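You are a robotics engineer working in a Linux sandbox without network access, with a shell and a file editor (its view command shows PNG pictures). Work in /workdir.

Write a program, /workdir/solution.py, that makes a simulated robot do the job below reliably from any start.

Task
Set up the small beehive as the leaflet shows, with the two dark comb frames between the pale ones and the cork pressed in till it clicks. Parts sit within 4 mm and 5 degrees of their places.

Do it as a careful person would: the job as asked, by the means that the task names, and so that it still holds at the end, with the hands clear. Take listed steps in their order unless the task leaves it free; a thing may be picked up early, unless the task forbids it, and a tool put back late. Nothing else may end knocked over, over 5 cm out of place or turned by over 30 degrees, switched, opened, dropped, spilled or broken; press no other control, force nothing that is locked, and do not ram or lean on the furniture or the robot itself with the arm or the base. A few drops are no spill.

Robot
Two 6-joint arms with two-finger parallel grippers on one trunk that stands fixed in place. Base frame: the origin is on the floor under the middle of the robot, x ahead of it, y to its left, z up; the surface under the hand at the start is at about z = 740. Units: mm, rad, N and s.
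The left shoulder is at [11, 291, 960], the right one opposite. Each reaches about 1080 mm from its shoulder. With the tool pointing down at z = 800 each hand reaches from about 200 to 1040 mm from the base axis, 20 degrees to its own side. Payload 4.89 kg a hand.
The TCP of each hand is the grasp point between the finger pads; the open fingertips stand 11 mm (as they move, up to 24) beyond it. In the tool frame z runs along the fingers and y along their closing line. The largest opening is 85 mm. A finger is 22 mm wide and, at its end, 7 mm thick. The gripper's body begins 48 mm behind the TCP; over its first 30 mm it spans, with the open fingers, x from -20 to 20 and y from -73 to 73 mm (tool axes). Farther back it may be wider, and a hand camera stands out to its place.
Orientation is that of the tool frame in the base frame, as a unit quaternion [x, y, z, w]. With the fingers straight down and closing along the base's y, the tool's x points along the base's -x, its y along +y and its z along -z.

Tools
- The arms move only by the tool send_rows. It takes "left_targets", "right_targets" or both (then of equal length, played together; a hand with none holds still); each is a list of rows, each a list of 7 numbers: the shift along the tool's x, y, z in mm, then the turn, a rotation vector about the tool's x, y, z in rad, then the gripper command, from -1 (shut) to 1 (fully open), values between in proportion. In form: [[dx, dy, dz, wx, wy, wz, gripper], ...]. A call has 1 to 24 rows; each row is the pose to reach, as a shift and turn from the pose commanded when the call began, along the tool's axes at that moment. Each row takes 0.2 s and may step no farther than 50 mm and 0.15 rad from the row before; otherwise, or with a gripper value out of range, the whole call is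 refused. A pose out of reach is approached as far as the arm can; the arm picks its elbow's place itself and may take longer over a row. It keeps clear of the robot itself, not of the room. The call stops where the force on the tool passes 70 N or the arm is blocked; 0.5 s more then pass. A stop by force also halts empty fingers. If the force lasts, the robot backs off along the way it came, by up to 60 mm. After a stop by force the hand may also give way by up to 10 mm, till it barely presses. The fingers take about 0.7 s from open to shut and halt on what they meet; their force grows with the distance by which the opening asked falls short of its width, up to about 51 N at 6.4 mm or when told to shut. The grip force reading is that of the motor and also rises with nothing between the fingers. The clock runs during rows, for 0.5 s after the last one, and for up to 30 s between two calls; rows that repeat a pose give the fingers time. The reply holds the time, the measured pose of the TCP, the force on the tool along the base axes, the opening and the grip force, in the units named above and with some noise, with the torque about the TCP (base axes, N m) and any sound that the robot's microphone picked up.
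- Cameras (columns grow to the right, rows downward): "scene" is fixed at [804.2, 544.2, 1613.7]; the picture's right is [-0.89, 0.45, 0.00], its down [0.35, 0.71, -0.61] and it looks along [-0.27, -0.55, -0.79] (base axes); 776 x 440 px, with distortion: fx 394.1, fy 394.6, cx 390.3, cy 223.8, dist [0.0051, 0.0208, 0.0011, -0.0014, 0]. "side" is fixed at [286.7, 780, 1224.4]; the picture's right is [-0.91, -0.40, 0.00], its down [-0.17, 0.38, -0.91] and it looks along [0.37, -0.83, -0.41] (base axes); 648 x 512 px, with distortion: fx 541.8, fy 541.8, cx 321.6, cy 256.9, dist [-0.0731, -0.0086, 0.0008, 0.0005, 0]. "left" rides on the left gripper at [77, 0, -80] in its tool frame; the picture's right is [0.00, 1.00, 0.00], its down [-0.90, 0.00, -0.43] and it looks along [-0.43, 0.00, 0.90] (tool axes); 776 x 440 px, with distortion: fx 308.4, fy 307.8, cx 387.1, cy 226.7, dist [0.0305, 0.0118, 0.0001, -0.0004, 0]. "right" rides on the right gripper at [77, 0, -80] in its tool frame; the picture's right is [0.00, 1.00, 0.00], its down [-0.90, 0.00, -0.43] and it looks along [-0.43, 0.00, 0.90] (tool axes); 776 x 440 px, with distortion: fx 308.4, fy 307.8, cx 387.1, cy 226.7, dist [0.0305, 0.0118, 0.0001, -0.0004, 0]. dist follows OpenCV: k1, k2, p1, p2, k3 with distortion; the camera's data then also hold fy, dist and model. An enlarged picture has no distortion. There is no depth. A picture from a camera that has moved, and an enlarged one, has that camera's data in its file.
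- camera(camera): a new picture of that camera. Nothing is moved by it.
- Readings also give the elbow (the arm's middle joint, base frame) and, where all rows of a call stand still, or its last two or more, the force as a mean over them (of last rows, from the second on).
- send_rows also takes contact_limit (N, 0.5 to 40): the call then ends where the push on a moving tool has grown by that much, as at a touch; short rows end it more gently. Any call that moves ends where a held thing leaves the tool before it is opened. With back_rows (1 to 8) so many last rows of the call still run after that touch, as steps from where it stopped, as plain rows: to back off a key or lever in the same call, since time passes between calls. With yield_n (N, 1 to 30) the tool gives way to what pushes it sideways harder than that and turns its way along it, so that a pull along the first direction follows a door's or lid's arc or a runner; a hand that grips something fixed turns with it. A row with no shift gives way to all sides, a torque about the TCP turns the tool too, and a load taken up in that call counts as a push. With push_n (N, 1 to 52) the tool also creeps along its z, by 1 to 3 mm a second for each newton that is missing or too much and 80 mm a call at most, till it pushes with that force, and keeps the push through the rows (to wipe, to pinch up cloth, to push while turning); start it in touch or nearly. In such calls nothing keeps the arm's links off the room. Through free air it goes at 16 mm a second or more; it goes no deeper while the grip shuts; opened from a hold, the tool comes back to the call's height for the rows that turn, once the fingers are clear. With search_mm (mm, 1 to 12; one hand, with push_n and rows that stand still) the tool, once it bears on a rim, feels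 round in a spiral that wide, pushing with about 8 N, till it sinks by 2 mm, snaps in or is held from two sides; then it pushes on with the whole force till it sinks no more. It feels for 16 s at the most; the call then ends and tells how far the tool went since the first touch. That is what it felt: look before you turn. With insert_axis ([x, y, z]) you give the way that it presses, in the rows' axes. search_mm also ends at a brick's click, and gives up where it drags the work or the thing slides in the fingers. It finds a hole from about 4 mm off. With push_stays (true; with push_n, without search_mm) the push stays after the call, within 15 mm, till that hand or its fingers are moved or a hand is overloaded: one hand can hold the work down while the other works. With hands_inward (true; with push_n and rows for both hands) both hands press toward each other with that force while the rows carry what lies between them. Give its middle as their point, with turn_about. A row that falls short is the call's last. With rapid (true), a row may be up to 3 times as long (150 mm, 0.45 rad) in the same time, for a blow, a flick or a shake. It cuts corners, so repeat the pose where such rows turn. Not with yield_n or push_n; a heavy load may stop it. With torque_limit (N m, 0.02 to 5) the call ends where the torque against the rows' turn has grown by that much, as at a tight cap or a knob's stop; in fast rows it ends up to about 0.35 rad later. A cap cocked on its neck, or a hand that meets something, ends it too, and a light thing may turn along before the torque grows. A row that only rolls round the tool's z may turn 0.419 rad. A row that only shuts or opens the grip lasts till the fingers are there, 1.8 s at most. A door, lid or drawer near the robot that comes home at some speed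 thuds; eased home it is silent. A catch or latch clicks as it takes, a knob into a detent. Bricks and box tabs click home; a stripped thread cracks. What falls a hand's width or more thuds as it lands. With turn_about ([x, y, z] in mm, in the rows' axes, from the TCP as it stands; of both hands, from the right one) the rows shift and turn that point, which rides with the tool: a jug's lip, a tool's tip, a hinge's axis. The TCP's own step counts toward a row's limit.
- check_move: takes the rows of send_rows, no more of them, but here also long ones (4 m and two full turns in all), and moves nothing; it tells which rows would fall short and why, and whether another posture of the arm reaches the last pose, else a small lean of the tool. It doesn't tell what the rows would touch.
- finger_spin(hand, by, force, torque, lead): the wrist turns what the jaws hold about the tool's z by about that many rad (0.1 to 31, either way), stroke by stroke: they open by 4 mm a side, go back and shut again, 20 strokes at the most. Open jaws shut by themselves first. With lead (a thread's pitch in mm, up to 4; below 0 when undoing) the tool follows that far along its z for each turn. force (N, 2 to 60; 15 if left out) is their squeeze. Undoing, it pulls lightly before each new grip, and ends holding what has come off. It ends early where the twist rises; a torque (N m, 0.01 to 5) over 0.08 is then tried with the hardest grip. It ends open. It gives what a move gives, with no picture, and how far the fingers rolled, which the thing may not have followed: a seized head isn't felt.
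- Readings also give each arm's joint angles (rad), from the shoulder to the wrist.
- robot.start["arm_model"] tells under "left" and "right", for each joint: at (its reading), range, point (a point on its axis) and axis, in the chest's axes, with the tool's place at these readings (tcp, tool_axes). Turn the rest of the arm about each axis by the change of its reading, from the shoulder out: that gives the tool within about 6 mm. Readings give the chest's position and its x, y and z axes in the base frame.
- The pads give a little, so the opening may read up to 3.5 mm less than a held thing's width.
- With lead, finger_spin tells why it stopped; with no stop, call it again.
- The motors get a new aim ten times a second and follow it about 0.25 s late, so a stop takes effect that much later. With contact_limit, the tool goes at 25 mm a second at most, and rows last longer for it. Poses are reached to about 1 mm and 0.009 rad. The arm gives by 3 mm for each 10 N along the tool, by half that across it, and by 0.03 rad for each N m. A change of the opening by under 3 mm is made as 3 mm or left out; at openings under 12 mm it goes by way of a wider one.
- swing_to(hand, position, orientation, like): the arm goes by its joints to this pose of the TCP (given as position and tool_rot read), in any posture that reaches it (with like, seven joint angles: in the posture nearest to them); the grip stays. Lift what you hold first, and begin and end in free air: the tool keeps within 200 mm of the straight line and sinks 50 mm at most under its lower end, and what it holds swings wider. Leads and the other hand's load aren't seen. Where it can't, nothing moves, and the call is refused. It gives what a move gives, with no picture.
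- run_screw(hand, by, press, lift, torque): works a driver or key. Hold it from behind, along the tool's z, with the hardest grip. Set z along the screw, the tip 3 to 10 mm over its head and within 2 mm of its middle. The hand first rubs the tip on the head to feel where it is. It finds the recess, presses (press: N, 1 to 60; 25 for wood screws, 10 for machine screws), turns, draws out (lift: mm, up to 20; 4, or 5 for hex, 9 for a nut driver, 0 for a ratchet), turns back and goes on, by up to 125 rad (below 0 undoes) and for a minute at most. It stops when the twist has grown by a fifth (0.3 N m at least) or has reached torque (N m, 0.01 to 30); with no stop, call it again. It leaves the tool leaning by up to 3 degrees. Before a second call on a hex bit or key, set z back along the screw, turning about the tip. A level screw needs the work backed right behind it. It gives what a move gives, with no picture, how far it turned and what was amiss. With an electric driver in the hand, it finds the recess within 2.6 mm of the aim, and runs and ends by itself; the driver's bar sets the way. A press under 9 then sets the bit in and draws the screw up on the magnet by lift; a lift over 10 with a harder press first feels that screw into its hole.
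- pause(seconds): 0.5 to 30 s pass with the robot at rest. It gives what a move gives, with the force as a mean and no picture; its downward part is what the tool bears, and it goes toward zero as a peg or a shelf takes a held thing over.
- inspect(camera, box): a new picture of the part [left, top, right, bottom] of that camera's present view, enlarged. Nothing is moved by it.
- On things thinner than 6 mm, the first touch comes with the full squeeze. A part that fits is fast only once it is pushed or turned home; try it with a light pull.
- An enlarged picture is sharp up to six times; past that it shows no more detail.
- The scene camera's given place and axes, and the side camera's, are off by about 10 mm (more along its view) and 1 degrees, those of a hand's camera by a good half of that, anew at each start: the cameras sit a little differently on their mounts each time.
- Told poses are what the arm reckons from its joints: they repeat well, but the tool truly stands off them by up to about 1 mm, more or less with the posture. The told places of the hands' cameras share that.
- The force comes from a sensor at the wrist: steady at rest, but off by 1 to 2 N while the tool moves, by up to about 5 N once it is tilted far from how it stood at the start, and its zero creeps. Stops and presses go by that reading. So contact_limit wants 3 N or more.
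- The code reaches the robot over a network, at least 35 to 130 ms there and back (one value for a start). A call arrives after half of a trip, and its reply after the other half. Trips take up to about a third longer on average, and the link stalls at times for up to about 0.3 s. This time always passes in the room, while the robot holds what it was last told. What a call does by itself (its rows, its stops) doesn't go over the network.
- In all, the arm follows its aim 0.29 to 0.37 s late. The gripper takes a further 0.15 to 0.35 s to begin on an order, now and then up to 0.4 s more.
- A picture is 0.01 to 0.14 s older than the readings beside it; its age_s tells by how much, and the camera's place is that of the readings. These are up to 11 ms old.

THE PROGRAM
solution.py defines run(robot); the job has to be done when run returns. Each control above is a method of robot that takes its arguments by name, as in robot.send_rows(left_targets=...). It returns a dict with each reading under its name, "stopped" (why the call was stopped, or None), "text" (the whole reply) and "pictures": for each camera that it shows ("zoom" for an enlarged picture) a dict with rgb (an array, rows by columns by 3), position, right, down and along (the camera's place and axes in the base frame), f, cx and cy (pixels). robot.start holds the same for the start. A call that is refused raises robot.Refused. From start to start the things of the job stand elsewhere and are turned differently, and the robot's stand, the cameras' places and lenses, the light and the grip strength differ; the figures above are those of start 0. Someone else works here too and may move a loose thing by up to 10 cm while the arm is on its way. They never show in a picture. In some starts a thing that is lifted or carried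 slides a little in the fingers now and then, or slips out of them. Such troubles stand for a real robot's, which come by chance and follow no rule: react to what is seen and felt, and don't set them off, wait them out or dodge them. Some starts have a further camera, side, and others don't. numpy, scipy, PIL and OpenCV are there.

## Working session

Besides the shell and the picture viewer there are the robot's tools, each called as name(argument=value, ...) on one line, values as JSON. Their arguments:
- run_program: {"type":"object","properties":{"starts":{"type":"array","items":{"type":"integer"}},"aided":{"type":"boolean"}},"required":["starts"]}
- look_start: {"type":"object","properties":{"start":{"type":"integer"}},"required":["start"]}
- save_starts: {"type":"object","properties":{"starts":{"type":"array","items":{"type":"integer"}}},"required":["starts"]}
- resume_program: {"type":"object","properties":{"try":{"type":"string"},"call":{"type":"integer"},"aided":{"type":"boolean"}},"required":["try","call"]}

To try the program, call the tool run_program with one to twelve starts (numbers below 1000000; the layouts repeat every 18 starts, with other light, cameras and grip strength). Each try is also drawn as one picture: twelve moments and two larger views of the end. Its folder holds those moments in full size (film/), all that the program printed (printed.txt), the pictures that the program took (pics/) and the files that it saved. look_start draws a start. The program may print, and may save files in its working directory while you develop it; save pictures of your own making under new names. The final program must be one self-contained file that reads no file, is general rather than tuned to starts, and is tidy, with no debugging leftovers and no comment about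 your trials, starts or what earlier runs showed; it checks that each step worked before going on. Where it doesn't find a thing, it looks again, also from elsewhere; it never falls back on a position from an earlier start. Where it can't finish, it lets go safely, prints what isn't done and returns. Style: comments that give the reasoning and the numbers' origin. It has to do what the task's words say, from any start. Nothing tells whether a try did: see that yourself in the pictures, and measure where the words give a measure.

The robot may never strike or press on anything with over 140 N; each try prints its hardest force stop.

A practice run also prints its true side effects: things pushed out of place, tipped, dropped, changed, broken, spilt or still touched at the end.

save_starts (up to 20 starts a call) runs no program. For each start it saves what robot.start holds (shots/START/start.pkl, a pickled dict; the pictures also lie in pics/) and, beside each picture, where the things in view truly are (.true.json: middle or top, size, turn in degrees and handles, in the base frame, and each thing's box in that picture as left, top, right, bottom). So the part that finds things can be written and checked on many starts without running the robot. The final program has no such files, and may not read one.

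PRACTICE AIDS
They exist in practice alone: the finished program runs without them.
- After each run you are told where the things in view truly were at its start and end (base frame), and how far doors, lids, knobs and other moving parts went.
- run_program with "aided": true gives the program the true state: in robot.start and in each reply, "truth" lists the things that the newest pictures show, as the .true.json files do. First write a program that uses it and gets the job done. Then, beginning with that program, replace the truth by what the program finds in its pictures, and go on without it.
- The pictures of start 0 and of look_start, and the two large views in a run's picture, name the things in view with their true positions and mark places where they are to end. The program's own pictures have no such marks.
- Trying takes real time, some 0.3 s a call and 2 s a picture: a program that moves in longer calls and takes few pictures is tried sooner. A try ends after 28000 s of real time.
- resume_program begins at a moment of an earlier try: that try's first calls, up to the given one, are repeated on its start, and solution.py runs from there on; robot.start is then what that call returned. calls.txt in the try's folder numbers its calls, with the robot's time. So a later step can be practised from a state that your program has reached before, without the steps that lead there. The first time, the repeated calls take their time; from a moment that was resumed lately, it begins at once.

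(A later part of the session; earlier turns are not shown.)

View /workdir/pics/a.png

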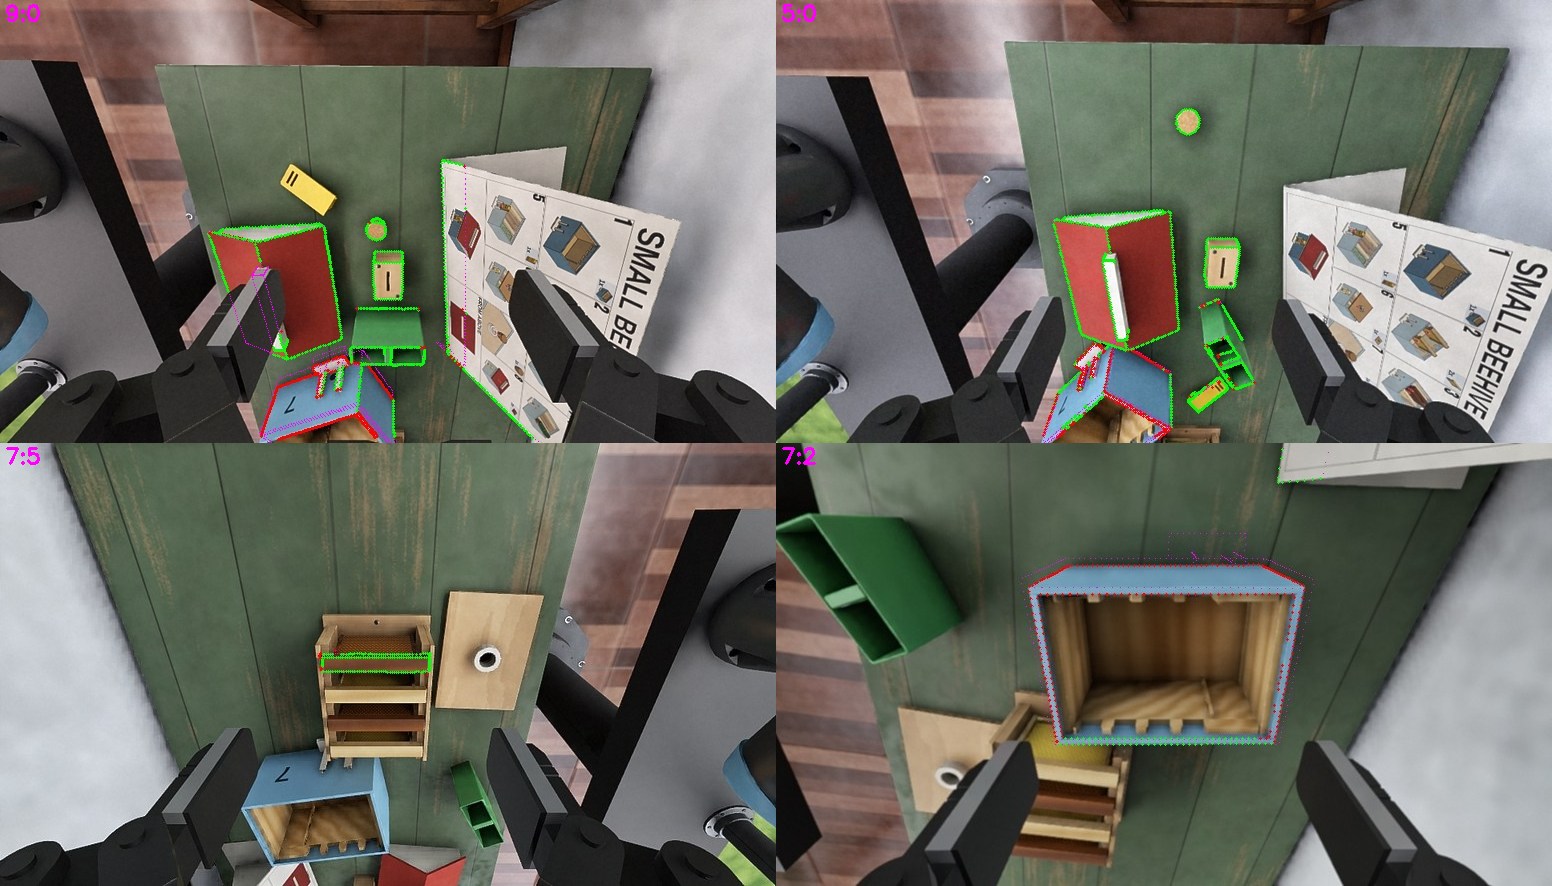

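```bash
cd /workdir && ls -la . src dev runs | head -120 && wc -l src/*.py dev/*.py && cat dev/build.sh
```

```text
.:
total 92
drwxr-xr-x  8 agent agent  4096 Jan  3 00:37 .
drwxr-xr-x 22 root  root   4096 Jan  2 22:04 ..
drwxr-xr-x  2 agent agent  4096 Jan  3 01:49 dev
drwxr-xr-x  2 agent agent  4096 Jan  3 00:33 pics
drwxr-xr-x 20 agent agent  4096 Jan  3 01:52 runs
drwxr-xr-x 20 agent agent  4096 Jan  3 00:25 shots
-rw-r--r--  1 agent agent 61154 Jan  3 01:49 solution.py
drwxr-xr-x  2 agent agent  4096 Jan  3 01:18 src
drwxr-xr-x  3 agent agent  4096 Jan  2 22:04 start0

dev:
total 80
drwxr-xr-x 2 agent agent 4096 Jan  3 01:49 .
drwxr-xr-x 8 agent agent 4096 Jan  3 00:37 ..
-rw-r--r-- 1 agent agent 1934 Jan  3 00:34 ba.py
-rw-r--r-- 1 agent agent 2358 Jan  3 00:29 base0.py
-rwxr-xr-x 1 agent agent  254 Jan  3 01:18 build.sh
-rw-r--r-- 1 agent agent 2100 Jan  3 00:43 col.py
-rw-r--r-- 1 agent agent  376 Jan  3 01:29 ed.py
-rw-r--r-- 1 agent agent 5978 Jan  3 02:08 hooks.py
-rw-r--r-- 1 agent agent 2659 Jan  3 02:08 lib.py
-rw-r--r-- 1 agent agent 5124 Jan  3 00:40 lib0.py
-rw-r--r-- 1 agent agent 1803 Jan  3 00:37 meas1.py
-rw-r--r-- 1 agent agent 1460 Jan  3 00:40 meas2.py
-rw-r--r-- 1 agent agent 3566 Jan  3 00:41 meas3.py
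-rw-r--r-- 1 agent agent  744 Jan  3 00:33 mont.py
-rw-r--r-- 1 agent agent  159 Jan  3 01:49 survey.py
-rw-r--r-- 1 agent agent 1585 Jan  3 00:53 t_search.py
-rw-r--r-- 1 agent agent  363 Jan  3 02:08 vm.py
-rw-r--r-- 1 agent agent  308 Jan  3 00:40 x8.pkl

runs:
total 80
drwxr-xr-x 20 agent agent 4096 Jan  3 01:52 .
drwxr-xr-x  8 agent agent 4096 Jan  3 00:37 ..
drwxr-xr-x  4 agent agent 4096 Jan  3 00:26 002_start0
drwxr-xr-x  4 agent agent 4096 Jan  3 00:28 003_start7
drwxr-xr-x  4 agent agent 4096 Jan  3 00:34 004_start8
drwxr-xr-x  4 agent agent 4096 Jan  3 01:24 005_start8
drwxr-xr-x  4 agent agent 4096 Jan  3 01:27 006_start8
drwxr-xr-x  4 agent agent 4096 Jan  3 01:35 007_start8
drwxr-xr-x  4 agent agent 4096 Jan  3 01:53 008_start0
drwxr-xr-x  4 agent agent 4096 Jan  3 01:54 008_start1
drwxr-xr-x  4 agent agent 4096 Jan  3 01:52 008_start10
drwxr-xr-x  4 agent agent 4096 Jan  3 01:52 008_start11
drwxr-xr-x  4 agent agent 4096 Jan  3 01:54 008_start12
drwxr-xr-x  4 agent agent 4096 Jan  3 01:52 008_start2
drwxr-xr-x  4 agent agent 4096 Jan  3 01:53 008_start3
drwxr-xr-x  4 agent agent 4096 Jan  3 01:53 008_start4
drwxr-xr-x  4 agent agent 4096 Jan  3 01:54 008_start5
drwxr-xr-x  4 agent agent 4096 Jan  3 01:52 008_start6
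drwxr-xr-x  4 agent agent 4096 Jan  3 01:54 008_start7
drwxr-xr-x  4 agent agent 4096 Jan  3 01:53 008_start9

src:
total 76
drwxr-xr-x 2 agent agent  4096 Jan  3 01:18 .
drwxr-xr-x 8 agent agent  4096 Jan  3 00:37 ..
-rw-r--r-- 1 agent agent   786 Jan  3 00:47 00_head.py
-rw-r--r-- 1 agent agent  5261 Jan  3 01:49 10_geometry.py
-rw-r--r-- 1 agent agent  5970 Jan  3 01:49 20_models.py
-rw-r--r-- 1 agent agent 14403 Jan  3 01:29 30_vision.py
-rw-r--r-- 1 agent agent  7413 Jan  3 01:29 40_motion.py
-rw-r--r-- 1 agent agent  9892 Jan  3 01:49 50_scene.py
-rw-r--r-- 1 agent agent 11530 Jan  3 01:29 60_task.py
   20 src/00_head.py
  127 src/10_geometry.py
  125 src/20_models.py
  297 src/30_vision.py
  159 src/40_motion.py
  208 src/50_scene.py
  250 src/60_task.py
   39 dev/ba.py
   47 dev/base0.py
   36 dev/col.py
    6 dev/ed.py
  105 dev/hooks.py
   49 dev/lib.py
   94 dev/lib0.py
   35 dev/meas1.py
   29 dev/meas2.py
   45 dev/meas3.py
   14 dev/mont.py
    4 dev/survey.py
   23 dev/t_search.py
    9 dev/vm.py
 1721 total
#!/bin/bash
# usage: build.sh [final | extra.py ...]
cd /workdir
if [ "$1" = final ]; then cat src/*.py > solution.py; else cat src/*.py dev/hooks.py "$@" > solution.py; fi
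python3 -c "import ast;ast.parse(open('solution.py').read())"; wc -l solution.py
```

```bash
cd /workdir && cat src/00_head.py src/10_geometry.py src/20_models.py
```

```text
"""Set up the small beehive as its leaflet shows.

The order is the leaflet's: the pale frames into the outer notches, the dark ones between them,
the feeder into its bay, the gate down its guides, the crown board, the cork, the roof.

The parts fit with about 1 mm of play, while the hand cameras are told only to about 6 mm. So
each hand first calibrates its camera on the hive box. From then on every place comes from
fitting a model of the part to the edges in a fresh picture: before each grasp, in the fingers,
before each placing, and once more after letting go.
"""

from functools import lru_cache
from itertools import product

import cv2
import numpy as np
from numpy.linalg import inv, norm
from scipy.spatial import ConvexHull
from scipy.spatial.transform import Rotation

# ---------------------------------------------------------------------------
# Geometry. A pose is a 4 x 4 matrix; lengths are in mm, angles in rad.
# ---------------------------------------------------------------------------

DEG = np.pi / 180
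UP = np.array([0.0, 0.0, 1.0])


def shift(x=0.0, y=0.0, z=0.0):
    pose = np.eye(4)
    pose[:3, 3] = x, y, z
    return pose


def turn(x=0.0, y=0.0, z=0.0):
    """The pose that turns by this rotation vector."""
    pose = np.eye(4)
    pose[:3, :3] = cv2.Rodrigues(np.array([x, y, z], float))[0]
    return pose


def rotvec(pose):
    return Rotation.from_matrix(pose[:3, :3]).as_rotvec()


def place(pose, points):
    return np.asarray(points, float) @ pose[:3, :3].T + pose[:3, 3]


def heading(pose):
    return np.arctan2(pose[1, 0], pose[0, 0])


def gap(a, b):
    """How far two poses lie apart: (mm, rad)."""
    between = inv(a) @ b
    return norm(between[:3, 3]), norm(rotvec(between))


class Solid:
    """A convex piece of one colour. Its edges are used for fitting only if it is `traced`."""

    def __init__(self, corners, colour=None, traced=True):
        self.corners = np.array(corners, float)
        self.colour, self.traced = colour, traced and colour is not None
        hull = ConvexHull(self.corners)
        self.planes = np.unique(hull.equations.round(5), axis=0)
        self.edges = []
        for i, others in enumerate(hull.neighbors):
            for j in others[others > i]:
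                normals = hull.equations[[i, j], :3]
                if normals[0] @ normals[1] < 0.9999:
                    ends = np.intersect1d(hull.simplices[i], hull.simplices[j])
                    self.edges.append((*self.corners[ends], *normals))

    def distance(self, points):
        """Signed distance: exact before a face, a little short before an edge."""
        return (points @ self.planes[:, :3].T + self.planes[:, 3]).max(-1)

    def hides(self, points, eye):
        """Which of the points lie behind this piece for the eye."""
        outside = points @ self.planes[:, :3].T + self.planes[:, 3] + 0.05
        rate = (eye - points) @ self.planes[:, :3].T
        crossing = -outside / np.where(abs(rate) < 1e-9, 1e-9, rate)
        enter = np.where(rate < 0, crossing, 0).max(1).clip(0)
        leave = np.where(rate >= 0, crossing, 1).min(1).clip(None, 1)
        return enter < leave


def block(xs, ys, zs, colour=None, traced=True):
    """A cuboid; a single number stands for that half size about zero."""
    spans = [(-s, s) if np.isscalar(s) else s for s in (xs, ys, zs)]
    return Solid(list(product(*spans)), colour, traced)


def drum(radius, zs, colour=None, traced=True):
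    angles = np.arange(32) * np.pi / 16
    return Solid([(radius * np.cos(a), radius * np.sin(a), z) for a in angles for z in zs],
                 colour, traced)


class Model:
    """A rigid thing made of convex pieces, with points spread along its edges.

    A short edge gets up to `least` points, so that a bar's ends count beside its long sides.
    `decals` are thin pieces that stand for holes and openings when the thing is drawn.
    """

    def __init__(self, solids, spacing, decals=(), least=1):
        self.solids, self.decals = solids, list(decals)
        self.corners = np.vstack([s.corners for s in solids])
        self.low, self.high = self.corners.min(0), self.corners.max(0)
        self.middle = (self.low + self.high) / 2
        self.radius = norm(self.corners - self.middle, axis=1).max()
        rows, colours = [], []
        for solid in solids + self.decals:
            for a, b, n1, n2 in solid.edges if solid.traced else ():
                count = max(int(norm(b - a) / spacing), min(least, int(norm(b - a) / 1.2) + 1))
                for t in (np.arange(count) + 0.5) / count:
                    rows.append((a + t * (b - a), (b - a) / norm(b - a), n1, n2))
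                    colours.append(solid.colour)
        rows = np.array(rows).reshape(-1, 4, 3)
        # Where another piece carries on flush with a face, there is no edge to be seen.
        points, n1, n2 = rows[:, 0], rows[:, 2], rows[:, 3]
        real = ((self.distance(points + 0.3 * n1 - 0.1 * n2) > 0)
                & (self.distance(points + 0.3 * n2 - 0.1 * n1) > 0))
        self.points, self.tangents, self.n1, self.n2 = rows[real].transpose(1, 0, 2)
        self.colours = np.array(colours)[real]

    def distance(self, points):
        return np.min([s.distance(points) for s in self.solids], axis=0)

    def hides(self, points, eye):
        return np.any([s.hides(points, eye) for s in self.solids], axis=0)

    def visible(self, eye):
        """(edge points in sight, which of them lie on the outline of their piece)."""
        sight = (eye - self.points) / norm(eye - self.points, axis=1, keepdims=True)
        facing1, facing2 = (self.n1 * sight).sum(1), (self.n2 * sight).sum(1)
        outline = (facing1 > 0) != (facing2 > 0)
        # Beside a face seen at a grazing angle, a crease can't be told from the outline.
        crease = (np.minimum(facing1, facing2) > 0.2) & ((self.n1 * self.n2).sum(1) < 0.9)
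        index = np.flatnonzero(outline | crease)
        index = index[~self.hides(self.points[index], eye)]
        return index, outline[index]


# ---------------------------------------------------------------------------
# The things. Sizes were measured by triangulation in hand camera pictures. Each thing's
# origin is under its middle, z up. Pieces are listed from the bottom up, as they are drawn.
# ---------------------------------------------------------------------------

TABLE_Z = 740.0

# Hive box: x runs toward the feeder bay, the entrance is on the -y side.
RIM_Z, LEDGE_Z, NOTCH_Z, FLOOR_Z = 124.0, 116.0, 100.0, 12.0
NOTCH_X = (-79.0, -43.0, -7.0, 29.0)
BAY_X, GUIDES_X, WALL_Y, GUIDES_TOP_Z = 74.0, -43.0, -79.0, 70.0


def box_model():
    pieces = [block((-83, -3), (-105, WALL_Y), (0, FLOOR_Z), 'white')]
    for xs in ((-71, -59), (-27, -15)):
        pieces.append(block(xs, (-87.5, -84), (FLOOR_Z, GUIDES_TOP_Z), 'white'))
    for xs in ((-71, -63.5), (-22.5, -15)):
        pieces.append(block(xs, (-84, WALL_Y), (FLOOR_Z, GUIDES_TOP_Z), 'white', False))
    for side in (-1, 1):
        pieces.append(block(111, sorted((73 * side, 79 * side)), (0, RIM_Z), 'blue'))
        pieces.append(block(sorted((105 * side, 111 * side)), 73, (0, RIM_Z), 'blue'))
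        pieces.append(block(sorted((97 * side, 105 * side)), 73, (0, LEDGE_Z)))
        pieces.append(block(97, sorted((65 * side, 73 * side)), (0, NOTCH_Z)))
    opening = block(105, 73, (RIM_Z - 0.1, RIM_Z), 'other', False)
    return Model(pieces, 6, [opening])


def frame_model(colour):
    """A 22 x 144 x 12 top bar along y, with the comb's 80 mm hanging under it."""
    pieces = [block(8, 62, (0, 80), 'other', False), block(11, 72, (80, 92), colour)]
    return Model(pieces, 3, least=16)


def feeder_model():
    """An open 44 x 127 x 100 trough with rounded corners and a 12 mm bar across its top."""
    pieces = [block(19.5, 61, (0, 3), 'green', False), block(19.5, 6, (80, 100), 'green')]
    for side in (-1, 1):
        long_wall = block(sorted((19.5 * side, 22 * side)), 59, (0, 100), 'green')
        end_wall = block(17.5, sorted((61 * side, 63.5 * side)), (0, 100), 'green')
        for wall in (long_wall, end_wall):
            wall.edges = [edge for edge in wall.edges if edge[0][2] == edge[1][2]]
        pieces += [long_wall, end_wall]
    return Model(pieces, 3)


def gate_model():
    """A 40 x 4 x 88 plate, its back at y = 0, with a knob at the top and two air slits."""
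    plate = Solid([(side * x, y, z) for side in (-1, 1) for y in (-4, 0)
                   for x, z in ((17.5, 0), (20, 2.5), (20, 88))], 'yellow')
    slits = [block(12, (-4, 0), (z - 2, z + 2), 'other', False) for z in (10, 17)]
    return Model([block(10, (-22, -4), (68, 88), 'yellow'), plate], 2, slits)


def roof_model():
    slopes = [Solid([(x, side * y, z - depth) for x in (-125, 125) for depth in (0, 3)
                     for y, z in ((0, 71), (97, 25.5))], 'red') for side in (-1, 1)]
    skirt = Solid([(x, y, z) for x in (-119, 119)
                   for y, z in ((-87, 0), (87, 0), (-87, 26), (87, 26), (0, 67))], 'white')
    return Model([skirt, *slopes, block(80, 9, (67, 92), 'white')], 5, least=14)


def leaflet_model():
    """The card leans back from its lower edge, which is its x axis. Only its foot is searched
    for, as its top is seen against the white wall or not at all."""
    foot, rest = (Solid([(x, 190 * t + dy, 265 * t) for x in (-210, 210) for dy in (0, 2)
                         for t in span], colour, colour == 'white')
                  for span, colour in (((0, 0.15), 'white'), ((0.15, 1), 'any')))
    card = Model([rest, foot], 8)
    card.middle = foot.corners.mean(0)
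    return card


BOX = box_model()
PALE_FRAME, DARK_FRAME = frame_model('wood'), frame_model('brown')
FEEDER, GATE, ROOF = feeder_model(), gate_model(), roof_model()
BOARD = Model([block(104, 72, (0, 8), 'wood'), drum(22, (8, 24), 'white')], 4,
              [drum(13.4, (23.9, 24), 'other', False)])
CORK = Model([drum(13, (0, 14), 'wood'), drum(17, (14, 25), 'wood')], 2)
STAND = Model([block(25, 40, (0, 35), 'wood')], 4, [block(2.5, 21, (34.9, 35), 'other', False)])
# The rack's x runs across the frames; they hang 12 mm above the table.
RACK = Model([block(118, 84, (0, 6)), block(96, (-80, -64), (0, 102)),
              block(96, (64, 80), (0, 102))], 10)
RACK_HANG_Z = 12.0
LEAFLET = leaflet_model()


def fingertips(opening):
    """How far the fingertips stand beyond the TCP: 11 mm when open and 24 when shut, as
    the fingers swing on 57.5 mm links that stand 37 mm out when open."""
    return 11 + np.sqrt(57.5 ** 2 - (37 - (85 - opening) / 2) ** 2) - 44


@lru_cache(maxsize=None)
def hand_model(opening):
    """The gripper in its tool frame, at an opening in whole mm, without the camera."""
    half, tip = opening / 2, fingertips(opening)
    pieces = [block(30, 43, (-100, -62)), drum(42, (-200, -100))]
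    for side in (-1, 1):
        finger = [(half, tip), (half + 7.5, tip), (half, tip - 38), (half + 13, tip - 38)]
        knuckle = [(half + 2, tip - 24), (half + 9, tip - 24), (half + 30, tip - 47),
                   (half + 31, tip - 55), (half + 5, tip - 50)]
        links = [(half + 6, tip - 48), (half + 31, tip - 55), (62 + opening / 12, -88), (8, -80)]
        for outline, width in ((finger, 11), (knuckle, 14), (links, 20)):
            pieces.append(Solid([(x, side * y, z) for x in (-width, width) for y, z in outline]))
    return Model(pieces, 10)


CAMERA_AT = np.array([77.0, 0.0, -80.0])
CAMERA_LOOKS = np.array([-0.43, 0.0, 0.903])
CAMERA_BODY = block((40, 108), 28, (-122, -68))


@lru_cache(maxsize=None)
def hand_points(opening):
    """Points all over the gripper and its camera, for reckoning clearances."""
    return surface_points(hand_model(opening).solids + [CAMERA_BODY])


def surface_points(solids, spacing=12):
    points = np.vstack([np.linspace(a, b, int(norm(b - a) / spacing) + 2)
                        for solid in solids for a, b, _, _ in solid.edges])
    return points[np.unique((points / 4).round(), axis=0, return_index=True)[1]]
```

```bash
cd /workdir && cat src/30_vision.py
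```

```text
# ---------------------------------------------------------------------------
# Vision: colours give the rough place of a thing, its edges the exact one.
# ---------------------------------------------------------------------------

# Ranges of log(R/G), log(B/G) and log(brightness), each less that of the green table top,
# which takes out a camera's colour cast and gain.
COLOURS = {
    'blue': ((-0.45, 0.07), (0.22, 0.70), (-1.0, 2.0)),
    'red': ((0.80, 3.00), (-0.20, 0.70), (-1.0, 2.0)),
    'green': ((-2.00, -0.24), (-1.20, -0.05), (-1.3, 2.0)),
    'yellow': ((0.08, 0.54), (-3.00, -0.52), (-0.6, 2.0)),
    'wood': ((0.18, 0.52), (-0.45, 0.10), (-0.25, 2.0)),
    'brown': ((0.50, 0.88), (-0.42, 0.06), (-0.7, 0.65)),
    'white': ((0.03, 0.28), (0.11, 0.34), (0.25, 2.0)),
    'table': ((-0.09, 0.09), (-0.09, 0.09), (-0.6, 0.6)),
}


def log_colours(rgb):
    logs = np.log(cv2.GaussianBlur(rgb.astype(np.float32), (0, 0), 0.9) + 4)
    return np.dstack([logs[..., 0] - logs[..., 1], logs[..., 2] - logs[..., 1], logs.max(2)])


def table_colour(rgb):
    """The table's colour in a wide view: the median of all that is dull green."""
    logs = log_colours(rgb)
    green = cv2.inRange(logs, (-0.5, -0.55, np.log(40)), (-0.03, -0.05, 6)) > 0
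    return np.median(logs[green], axis=0) if green.any() else np.array([-0.15, -0.24, 4.6])


class View:
    """An undistorted picture. `mount` corrects the told place of its camera; `near` lists
    the grippers that block its sight, as (model, pose)."""

    def __init__(self, picture, mount, table, near=()):
        self.told = shift(*picture['position'])
        axes = np.array([picture['right'], picture['down'], picture['along']]).T
        self.told[:3, :3] = Rotation.from_matrix(axes).as_matrix()
        self.pose = self.told @ mount
        self.f, self.centre = picture['f'], np.array([picture['cx'], picture['cy']])
        self.near = list(near)
        rgb = picture['rgb']
        self.size = np.array(rgb.shape[1::-1])
        smooth = cv2.GaussianBlur(rgb.astype(np.float32) / 255, (0, 0), 0.8)
        self.lab = cv2.cvtColor(smooth, cv2.COLOR_RGB2Lab)
        self.logs = log_colours(rgb) - table.astype(np.float32)
        self.masks = {}

    @property
    def eye(self):
        return self.pose[:3, 3]

    def mask(self, colour):
        if colour not in self.masks:
            low, high = zip(*COLOURS[colour])
            self.masks[colour] = (cv2.inRange(self.logs, low, high) > 0).astype(np.float32)
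        return self.masks[colour]

    def project(self, points, pose=None):
        pose = self.pose if pose is None else pose
        local = (points - pose[:3, 3]) @ pose[:3, :3]
        return local[..., :2] / np.maximum(local[..., 2:], 5) * self.f + self.centre

    def onto_level(self, pixels, z):
        """The points at height z that these pixels show."""
        rays = np.c_[(pixels - self.centre) / self.f, np.ones(len(pixels))] @ self.pose[:3, :3].T
        return self.eye + rays * ((z - self.eye[2]) / np.minimum(rays[:, 2], -0.05))[:, None]

    def open_sight(self):
        """1 where no gripper is in the way."""
        free = np.ones(self.size[::-1], np.uint8)
        for model, pose in self.near:
            for solid in model.solids:
                corners = place(pose, solid.corners)
                if ((corners - self.eye) @ self.pose[:3, 2]).min() > 5:
                    paint(free, self.project(corners), 0)
        return cv2.erode(free, np.ones((7, 7), np.uint8)).astype(np.float32)


def paint(image, pixels, value):
    outline = cv2.convexHull((pixels.clip(-2e4, 2e4) * 16).astype(np.int32))
    cv2.fillConvexPoly(image, outline, value, shift=4)


def sample(image, pixels):
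    pixels = pixels.astype(np.float32)
    return cv2.remap(image, pixels[..., 0], pixels[..., 1], cv2.INTER_LINEAR,
                     borderMode=cv2.BORDER_REPLICATE)


class Edges:
    """The picture's edges that lie within `reach` pixels of a model's, as drawn at `pose`.

    A rough search takes only outlines that have the right colour inside and another outside.
    """

    def __init__(self, view, model, pose, reach, others=(), rough=False):
        self.view = view
        index, outline = model.visible(place(inv(pose), view.eye))
        points = place(pose, model.points[index])
        pixels = view.project(points)
        self.whole = int(outline.sum())
        keep = ((pixels > 5) & (pixels < view.size - 6)).all(1) & (outline | (not rough))
        for other, at in [*view.near, *others]:
            back = inv(at)
            keep[keep] = ~other.hides(place(back, points[keep]), place(back, view.eye))
        index, outline, points, pixels = index[keep], outline[keep], points[keep], pixels[keep]
        self.expected = int(outline.sum())
        if not len(index):
            self.points, self.outline, self.colours = points, outline, model.colours[index]
            self.pixels = self.normals = pixels
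            return

        along = view.project(points + model.tangents[index] @ pose[:3, :3].T * 0.1) - pixels
        along /= norm(along, axis=1, keepdims=True) + 1e-12
        across = along[:, ::-1] * [-1, 1]
        outward = (model.n1 + model.n2)[index] @ pose[:3, :3].T
        outward = view.project(points + outward * 0.1) - pixels
        across *= np.where((across * outward).sum(1) < 0, -1, 1)[:, None]

        steps = np.arange(-reach - 1, reach + 1.01, 0.5)
        lines = pixels[:, None] + steps[:, None] * across[:, None]
        profile = np.mean([sample(view.lab, lines + k * along[:, None]) for k in (-2, 0, 2)], 0)
        contrast = norm(profile[:, 2:] - profile[:, :-2], axis=2)
        steps, lines = steps[2:-2], lines[:, 2:-2]
        before, peak, after = contrast[:, :-2], contrast[:, 1:-1], contrast[:, 2:]
        inside, outside = np.zeros_like(peak), np.zeros_like(peak)
        for colour in set(model.colours[index]):
            own = model.colours[index] == colour
            mask, step = view.mask(colour), across[own][:, None]
            inside[own] = np.maximum(sample(mask, lines[own] - 1.5 * step),
                                     sample(mask, lines[own] - 3.5 * step))
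            outside[own] = sample(mask, lines[own] + 3.5 * step)
        # 1.5 Lab units per pixel is well above the cameras' grain after the smoothing.
        merit = np.sqrt(peak) * ((peak > before) & (peak >= after) & (peak > 1.5) & (inside > 0.4))
        merit *= np.exp(-(steps / reach) ** 2) * (1 - outside if rough else 1)
        rows, best = np.arange(len(index)), merit.argmax(1)
        a, b, c = before[rows, best], peak[rows, best], after[rows, best]
        offset = steps[best] + 0.25 * (a - c) / np.minimum(a - 2 * b + c, -1e-6)
        found = merit[rows, best] > 0.3
        self.points, self.outline = model.points[index][found], outline[found]
        self.colours, self.normals = model.colours[index][found], across[found]
        self.pixels = pixels[found] + offset[found, None] * self.normals

    def misfit(self, pose, camera=None):
        drawn = self.view.project(place(pose, self.points), camera)
        return ((drawn - self.pixels) * self.normals).sum(1)


def solve(misfit, start, sigma, scale):
    """Robust Gauss-Newton for pixel misfits, with a prior of `sigma` about zero.

    Neighbouring edge points err alike, so all of them count as 40 at most, of 0.3 px each.
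    """
    x = np.array(start, float)
    for _ in range(4):
        r = misfit(x)
        if not len(r):
            break
        slope = np.array([misfit(x + step) - r for step in np.diag(sigma) * 1e-4]).T * 1e4
        weight = min(1, 40 / len(r)) / 0.3 ** 2 / (1 + (r / scale) ** 2)
        normal = slope.T @ (slope * weight[:, None]) + np.eye(len(x))
        x -= sigma * np.linalg.solve(normal, slope.T @ (weight * r) + x / sigma)
    return x


def motion(x):
    return shift(*x[:3]) @ turn(*x[3:])


# How freely a fit may move a thing (mm and rad). One that stands on the table keeps its
# height but for the arm's own error of about 1 mm.
STANDING = np.array([50, 50, 0.5, 0.002, 0.002, 0.5])
FREE = np.array([30, 30, 30, 0.3, 0.3, 0.3])


class Fit:
    """A model fitted to pictures, starting from a guess that is good to `reach` pixels.

    `sigma` holds along the axes of `about`; by default the base's, at the thing's middle.
    `support` is the number of outline points found, `quality` their share of those in sight,
    and `cover` their share of the whole outline.
    """

    def __init__(self, views, model, guess, sigma, about=None, others=(), reach=10):
        about = shift(*place(guess, model.middle)) if about is None else about
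        local, x = inv(about) @ guess, np.zeros(6)
        stages = [(r, True) for r in (24, 16, 10, 6) if r <= reach] + [(4, False), (2.5, False)]
        for radius, rough in stages:
            self.pose = about @ motion(x) @ local
            found = [Edges(view, model, self.pose, radius, others, rough) for view in views]
            x = solve(lambda x: np.concatenate([e.misfit(about @ motion(x) @ local) for e in found]),
                      x, sigma, radius / 4)
        self.pose = about @ motion(x) @ local
        self.edges = found
        self.support = sum(int((abs(e.misfit(self.pose))[e.outline] < 1.2).sum()) for e in found)
        self.quality = self.support / max(1, sum(e.expected for e in found))
        self.cover = self.support / max(1, sum(e.whole for e in found))


def colour_match(view, masks, model, pose, scale):
    """Slide the model, drawn in its colours at `pose`, over the reduced colour masks.

    Returns how much more of each colour lies inside its patch than in a band round it (1 at
    best), and the pose at that place.
    """
    pieces = [s for s in model.solids + model.decals if s.colour]
    drawn = [view.project(place(pose, s.corners)) * scale for s in pieces]
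    extent = np.vstack([pixels for piece, pixels in zip(pieces, drawn) if piece.colour != 'any'])
    low = np.floor(extent.min(0)).astype(int) - 4
    size = np.ceil(extent.max(0)).astype(int) + 5 - low
    if size.max() > 250:
        return -1, pose
    labels = np.zeros(size[::-1], np.uint8)
    names = ['other', 'any', *masks]
    for piece, pixels in zip(pieces, drawn):
        paint(labels, pixels - low, names.index(piece.colour))
    slack = int(size.max() * 0.3) + 2
    corner = low - slack
    total, weights = 0, 0
    for colour, mask in masks.items():
        patch = (labels == names.index(colour)).astype(np.float32)
        band = (cv2.dilate(patch, np.ones((7, 7), np.uint8)) - patch) * (labels != 1)
        if patch.any() and band.any():
            window = cv2.warpAffine(mask, np.float32([[1, 0, -corner[0]], [0, 1, -corner[1]]]),
                                    tuple(int(n) for n in size + 2 * slack))
            weight = patch.sum() ** 0.25
            template = patch / patch.sum() - band / band.sum()
            total = total + weight * cv2.matchTemplate(window, template, cv2.TM_CCORR)
            weights += weight
    if not weights:
        return -1, pose
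    _, score, _, at = cv2.minMaxLoc(total / weights)
    middle = place(pose, model.middle)
    moved = view.onto_level(view.project(middle)[None] + (np.array(at) - slack) / scale, middle[2])
    return score, shift(*(moved[0] - middle)) @ pose


def colour_search(view, model, attitudes, within, count=4):
    """Rough poses of the model in a picture, best first, as (score, pose).

    `attitudes` are its possible poses about the origin, `within` tells which places are allowed.
    """
    free = view.open_sight()
    colours = sorted({s.colour for s in model.solids + model.decals} & set(COLOURS))
    main = max(set(model.colours), key=list(model.colours).count)
    pixels = np.argwhere((view.mask(main) * free)[::2, ::2])[:, ::-1] * 2.0
    level = np.mean([place(a, model.middle)[2] for a in attitudes])
    points = view.onto_level(pixels, level)
    points = points[within(points)]
    if not len(points):
        return []
    # One seed for each cell, of the thing's own size, that shows enough of its main colour.
    _, cell, number = np.unique((points[:, :2] / (model.radius * 0.9)).round(), axis=0,
                                return_inverse=True, return_counts=True)
    matches, reduced = [], {}
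    for k in np.argsort(-number)[:150]:
        seed = points[cell.ravel() == k].mean(0)
        radius = model.radius * view.f / max(50, (seed - view.eye) @ view.pose[:3, 2])
        if 4 * number[k] < 0.05 * radius ** 2:
            continue
        scale = min(1, 2 ** (np.round(2 * np.log2(28 / radius)) / 2))
        if scale not in reduced:
            reduced[scale] = {c: cv2.resize(view.mask(c) * free, None, fx=scale, fy=scale,
                                            interpolation=cv2.INTER_AREA) for c in colours}
        for attitude in attitudes:
            offset = seed - place(attitude, model.middle)
            pose = shift(*offset[:2]) @ attitude
            matches.append((*colour_match(view, reduced[scale], model, pose, scale), scale))
    matches.sort(key=lambda m: -m[0])
    # The perspective changes with the place, so the best are drawn again where they landed.
    matches = [colour_match(view, reduced[scale], model, pose, scale)
               for _, pose, scale in matches[:12 * count]]
    best = []
    for score, pose in sorted(matches, key=lambda m: -m[0]):
        repeats = any(gap(pose, p)[0] < 15 and gap(pose, p)[1] < 12 * DEG for _, p in best)
        if score > 0.2 and not repeats and within(place(pose, model.middle)[None])[0]:
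            best.append((score, pose))
    return best[:count]


def spins(rest=np.eye(4), through=360, step=12):
    """A resting pose, turned about the vertical in steps, on the table."""
    return [shift(z=TABLE_Z) @ turn(z=a * DEG) @ rest for a in range(0, through, step)]


def table_top(view):
    """The part of the table that a picture shows, within the arms' reach, as a flat solid."""
    green = cv2.erode(view.mask('table'), np.ones((7, 7), np.uint8))
    points = view.onto_level(np.argwhere(green[::4, ::4])[:, ::-1] * 4.0, TABLE_Z)
    points = points[(points[:, 0] > 200) & (points[:, 0] < 1150) & (abs(points[:, 1]) < 800)]
    if len(points) < 100:
        return block((200, 1150), 800, 2000)
    outline = cv2.convexHull(points[:, :2].astype(np.float32))[:, 0]
    return Solid([(x, y, z) for x, y in outline for z in (0, 2000)])
```

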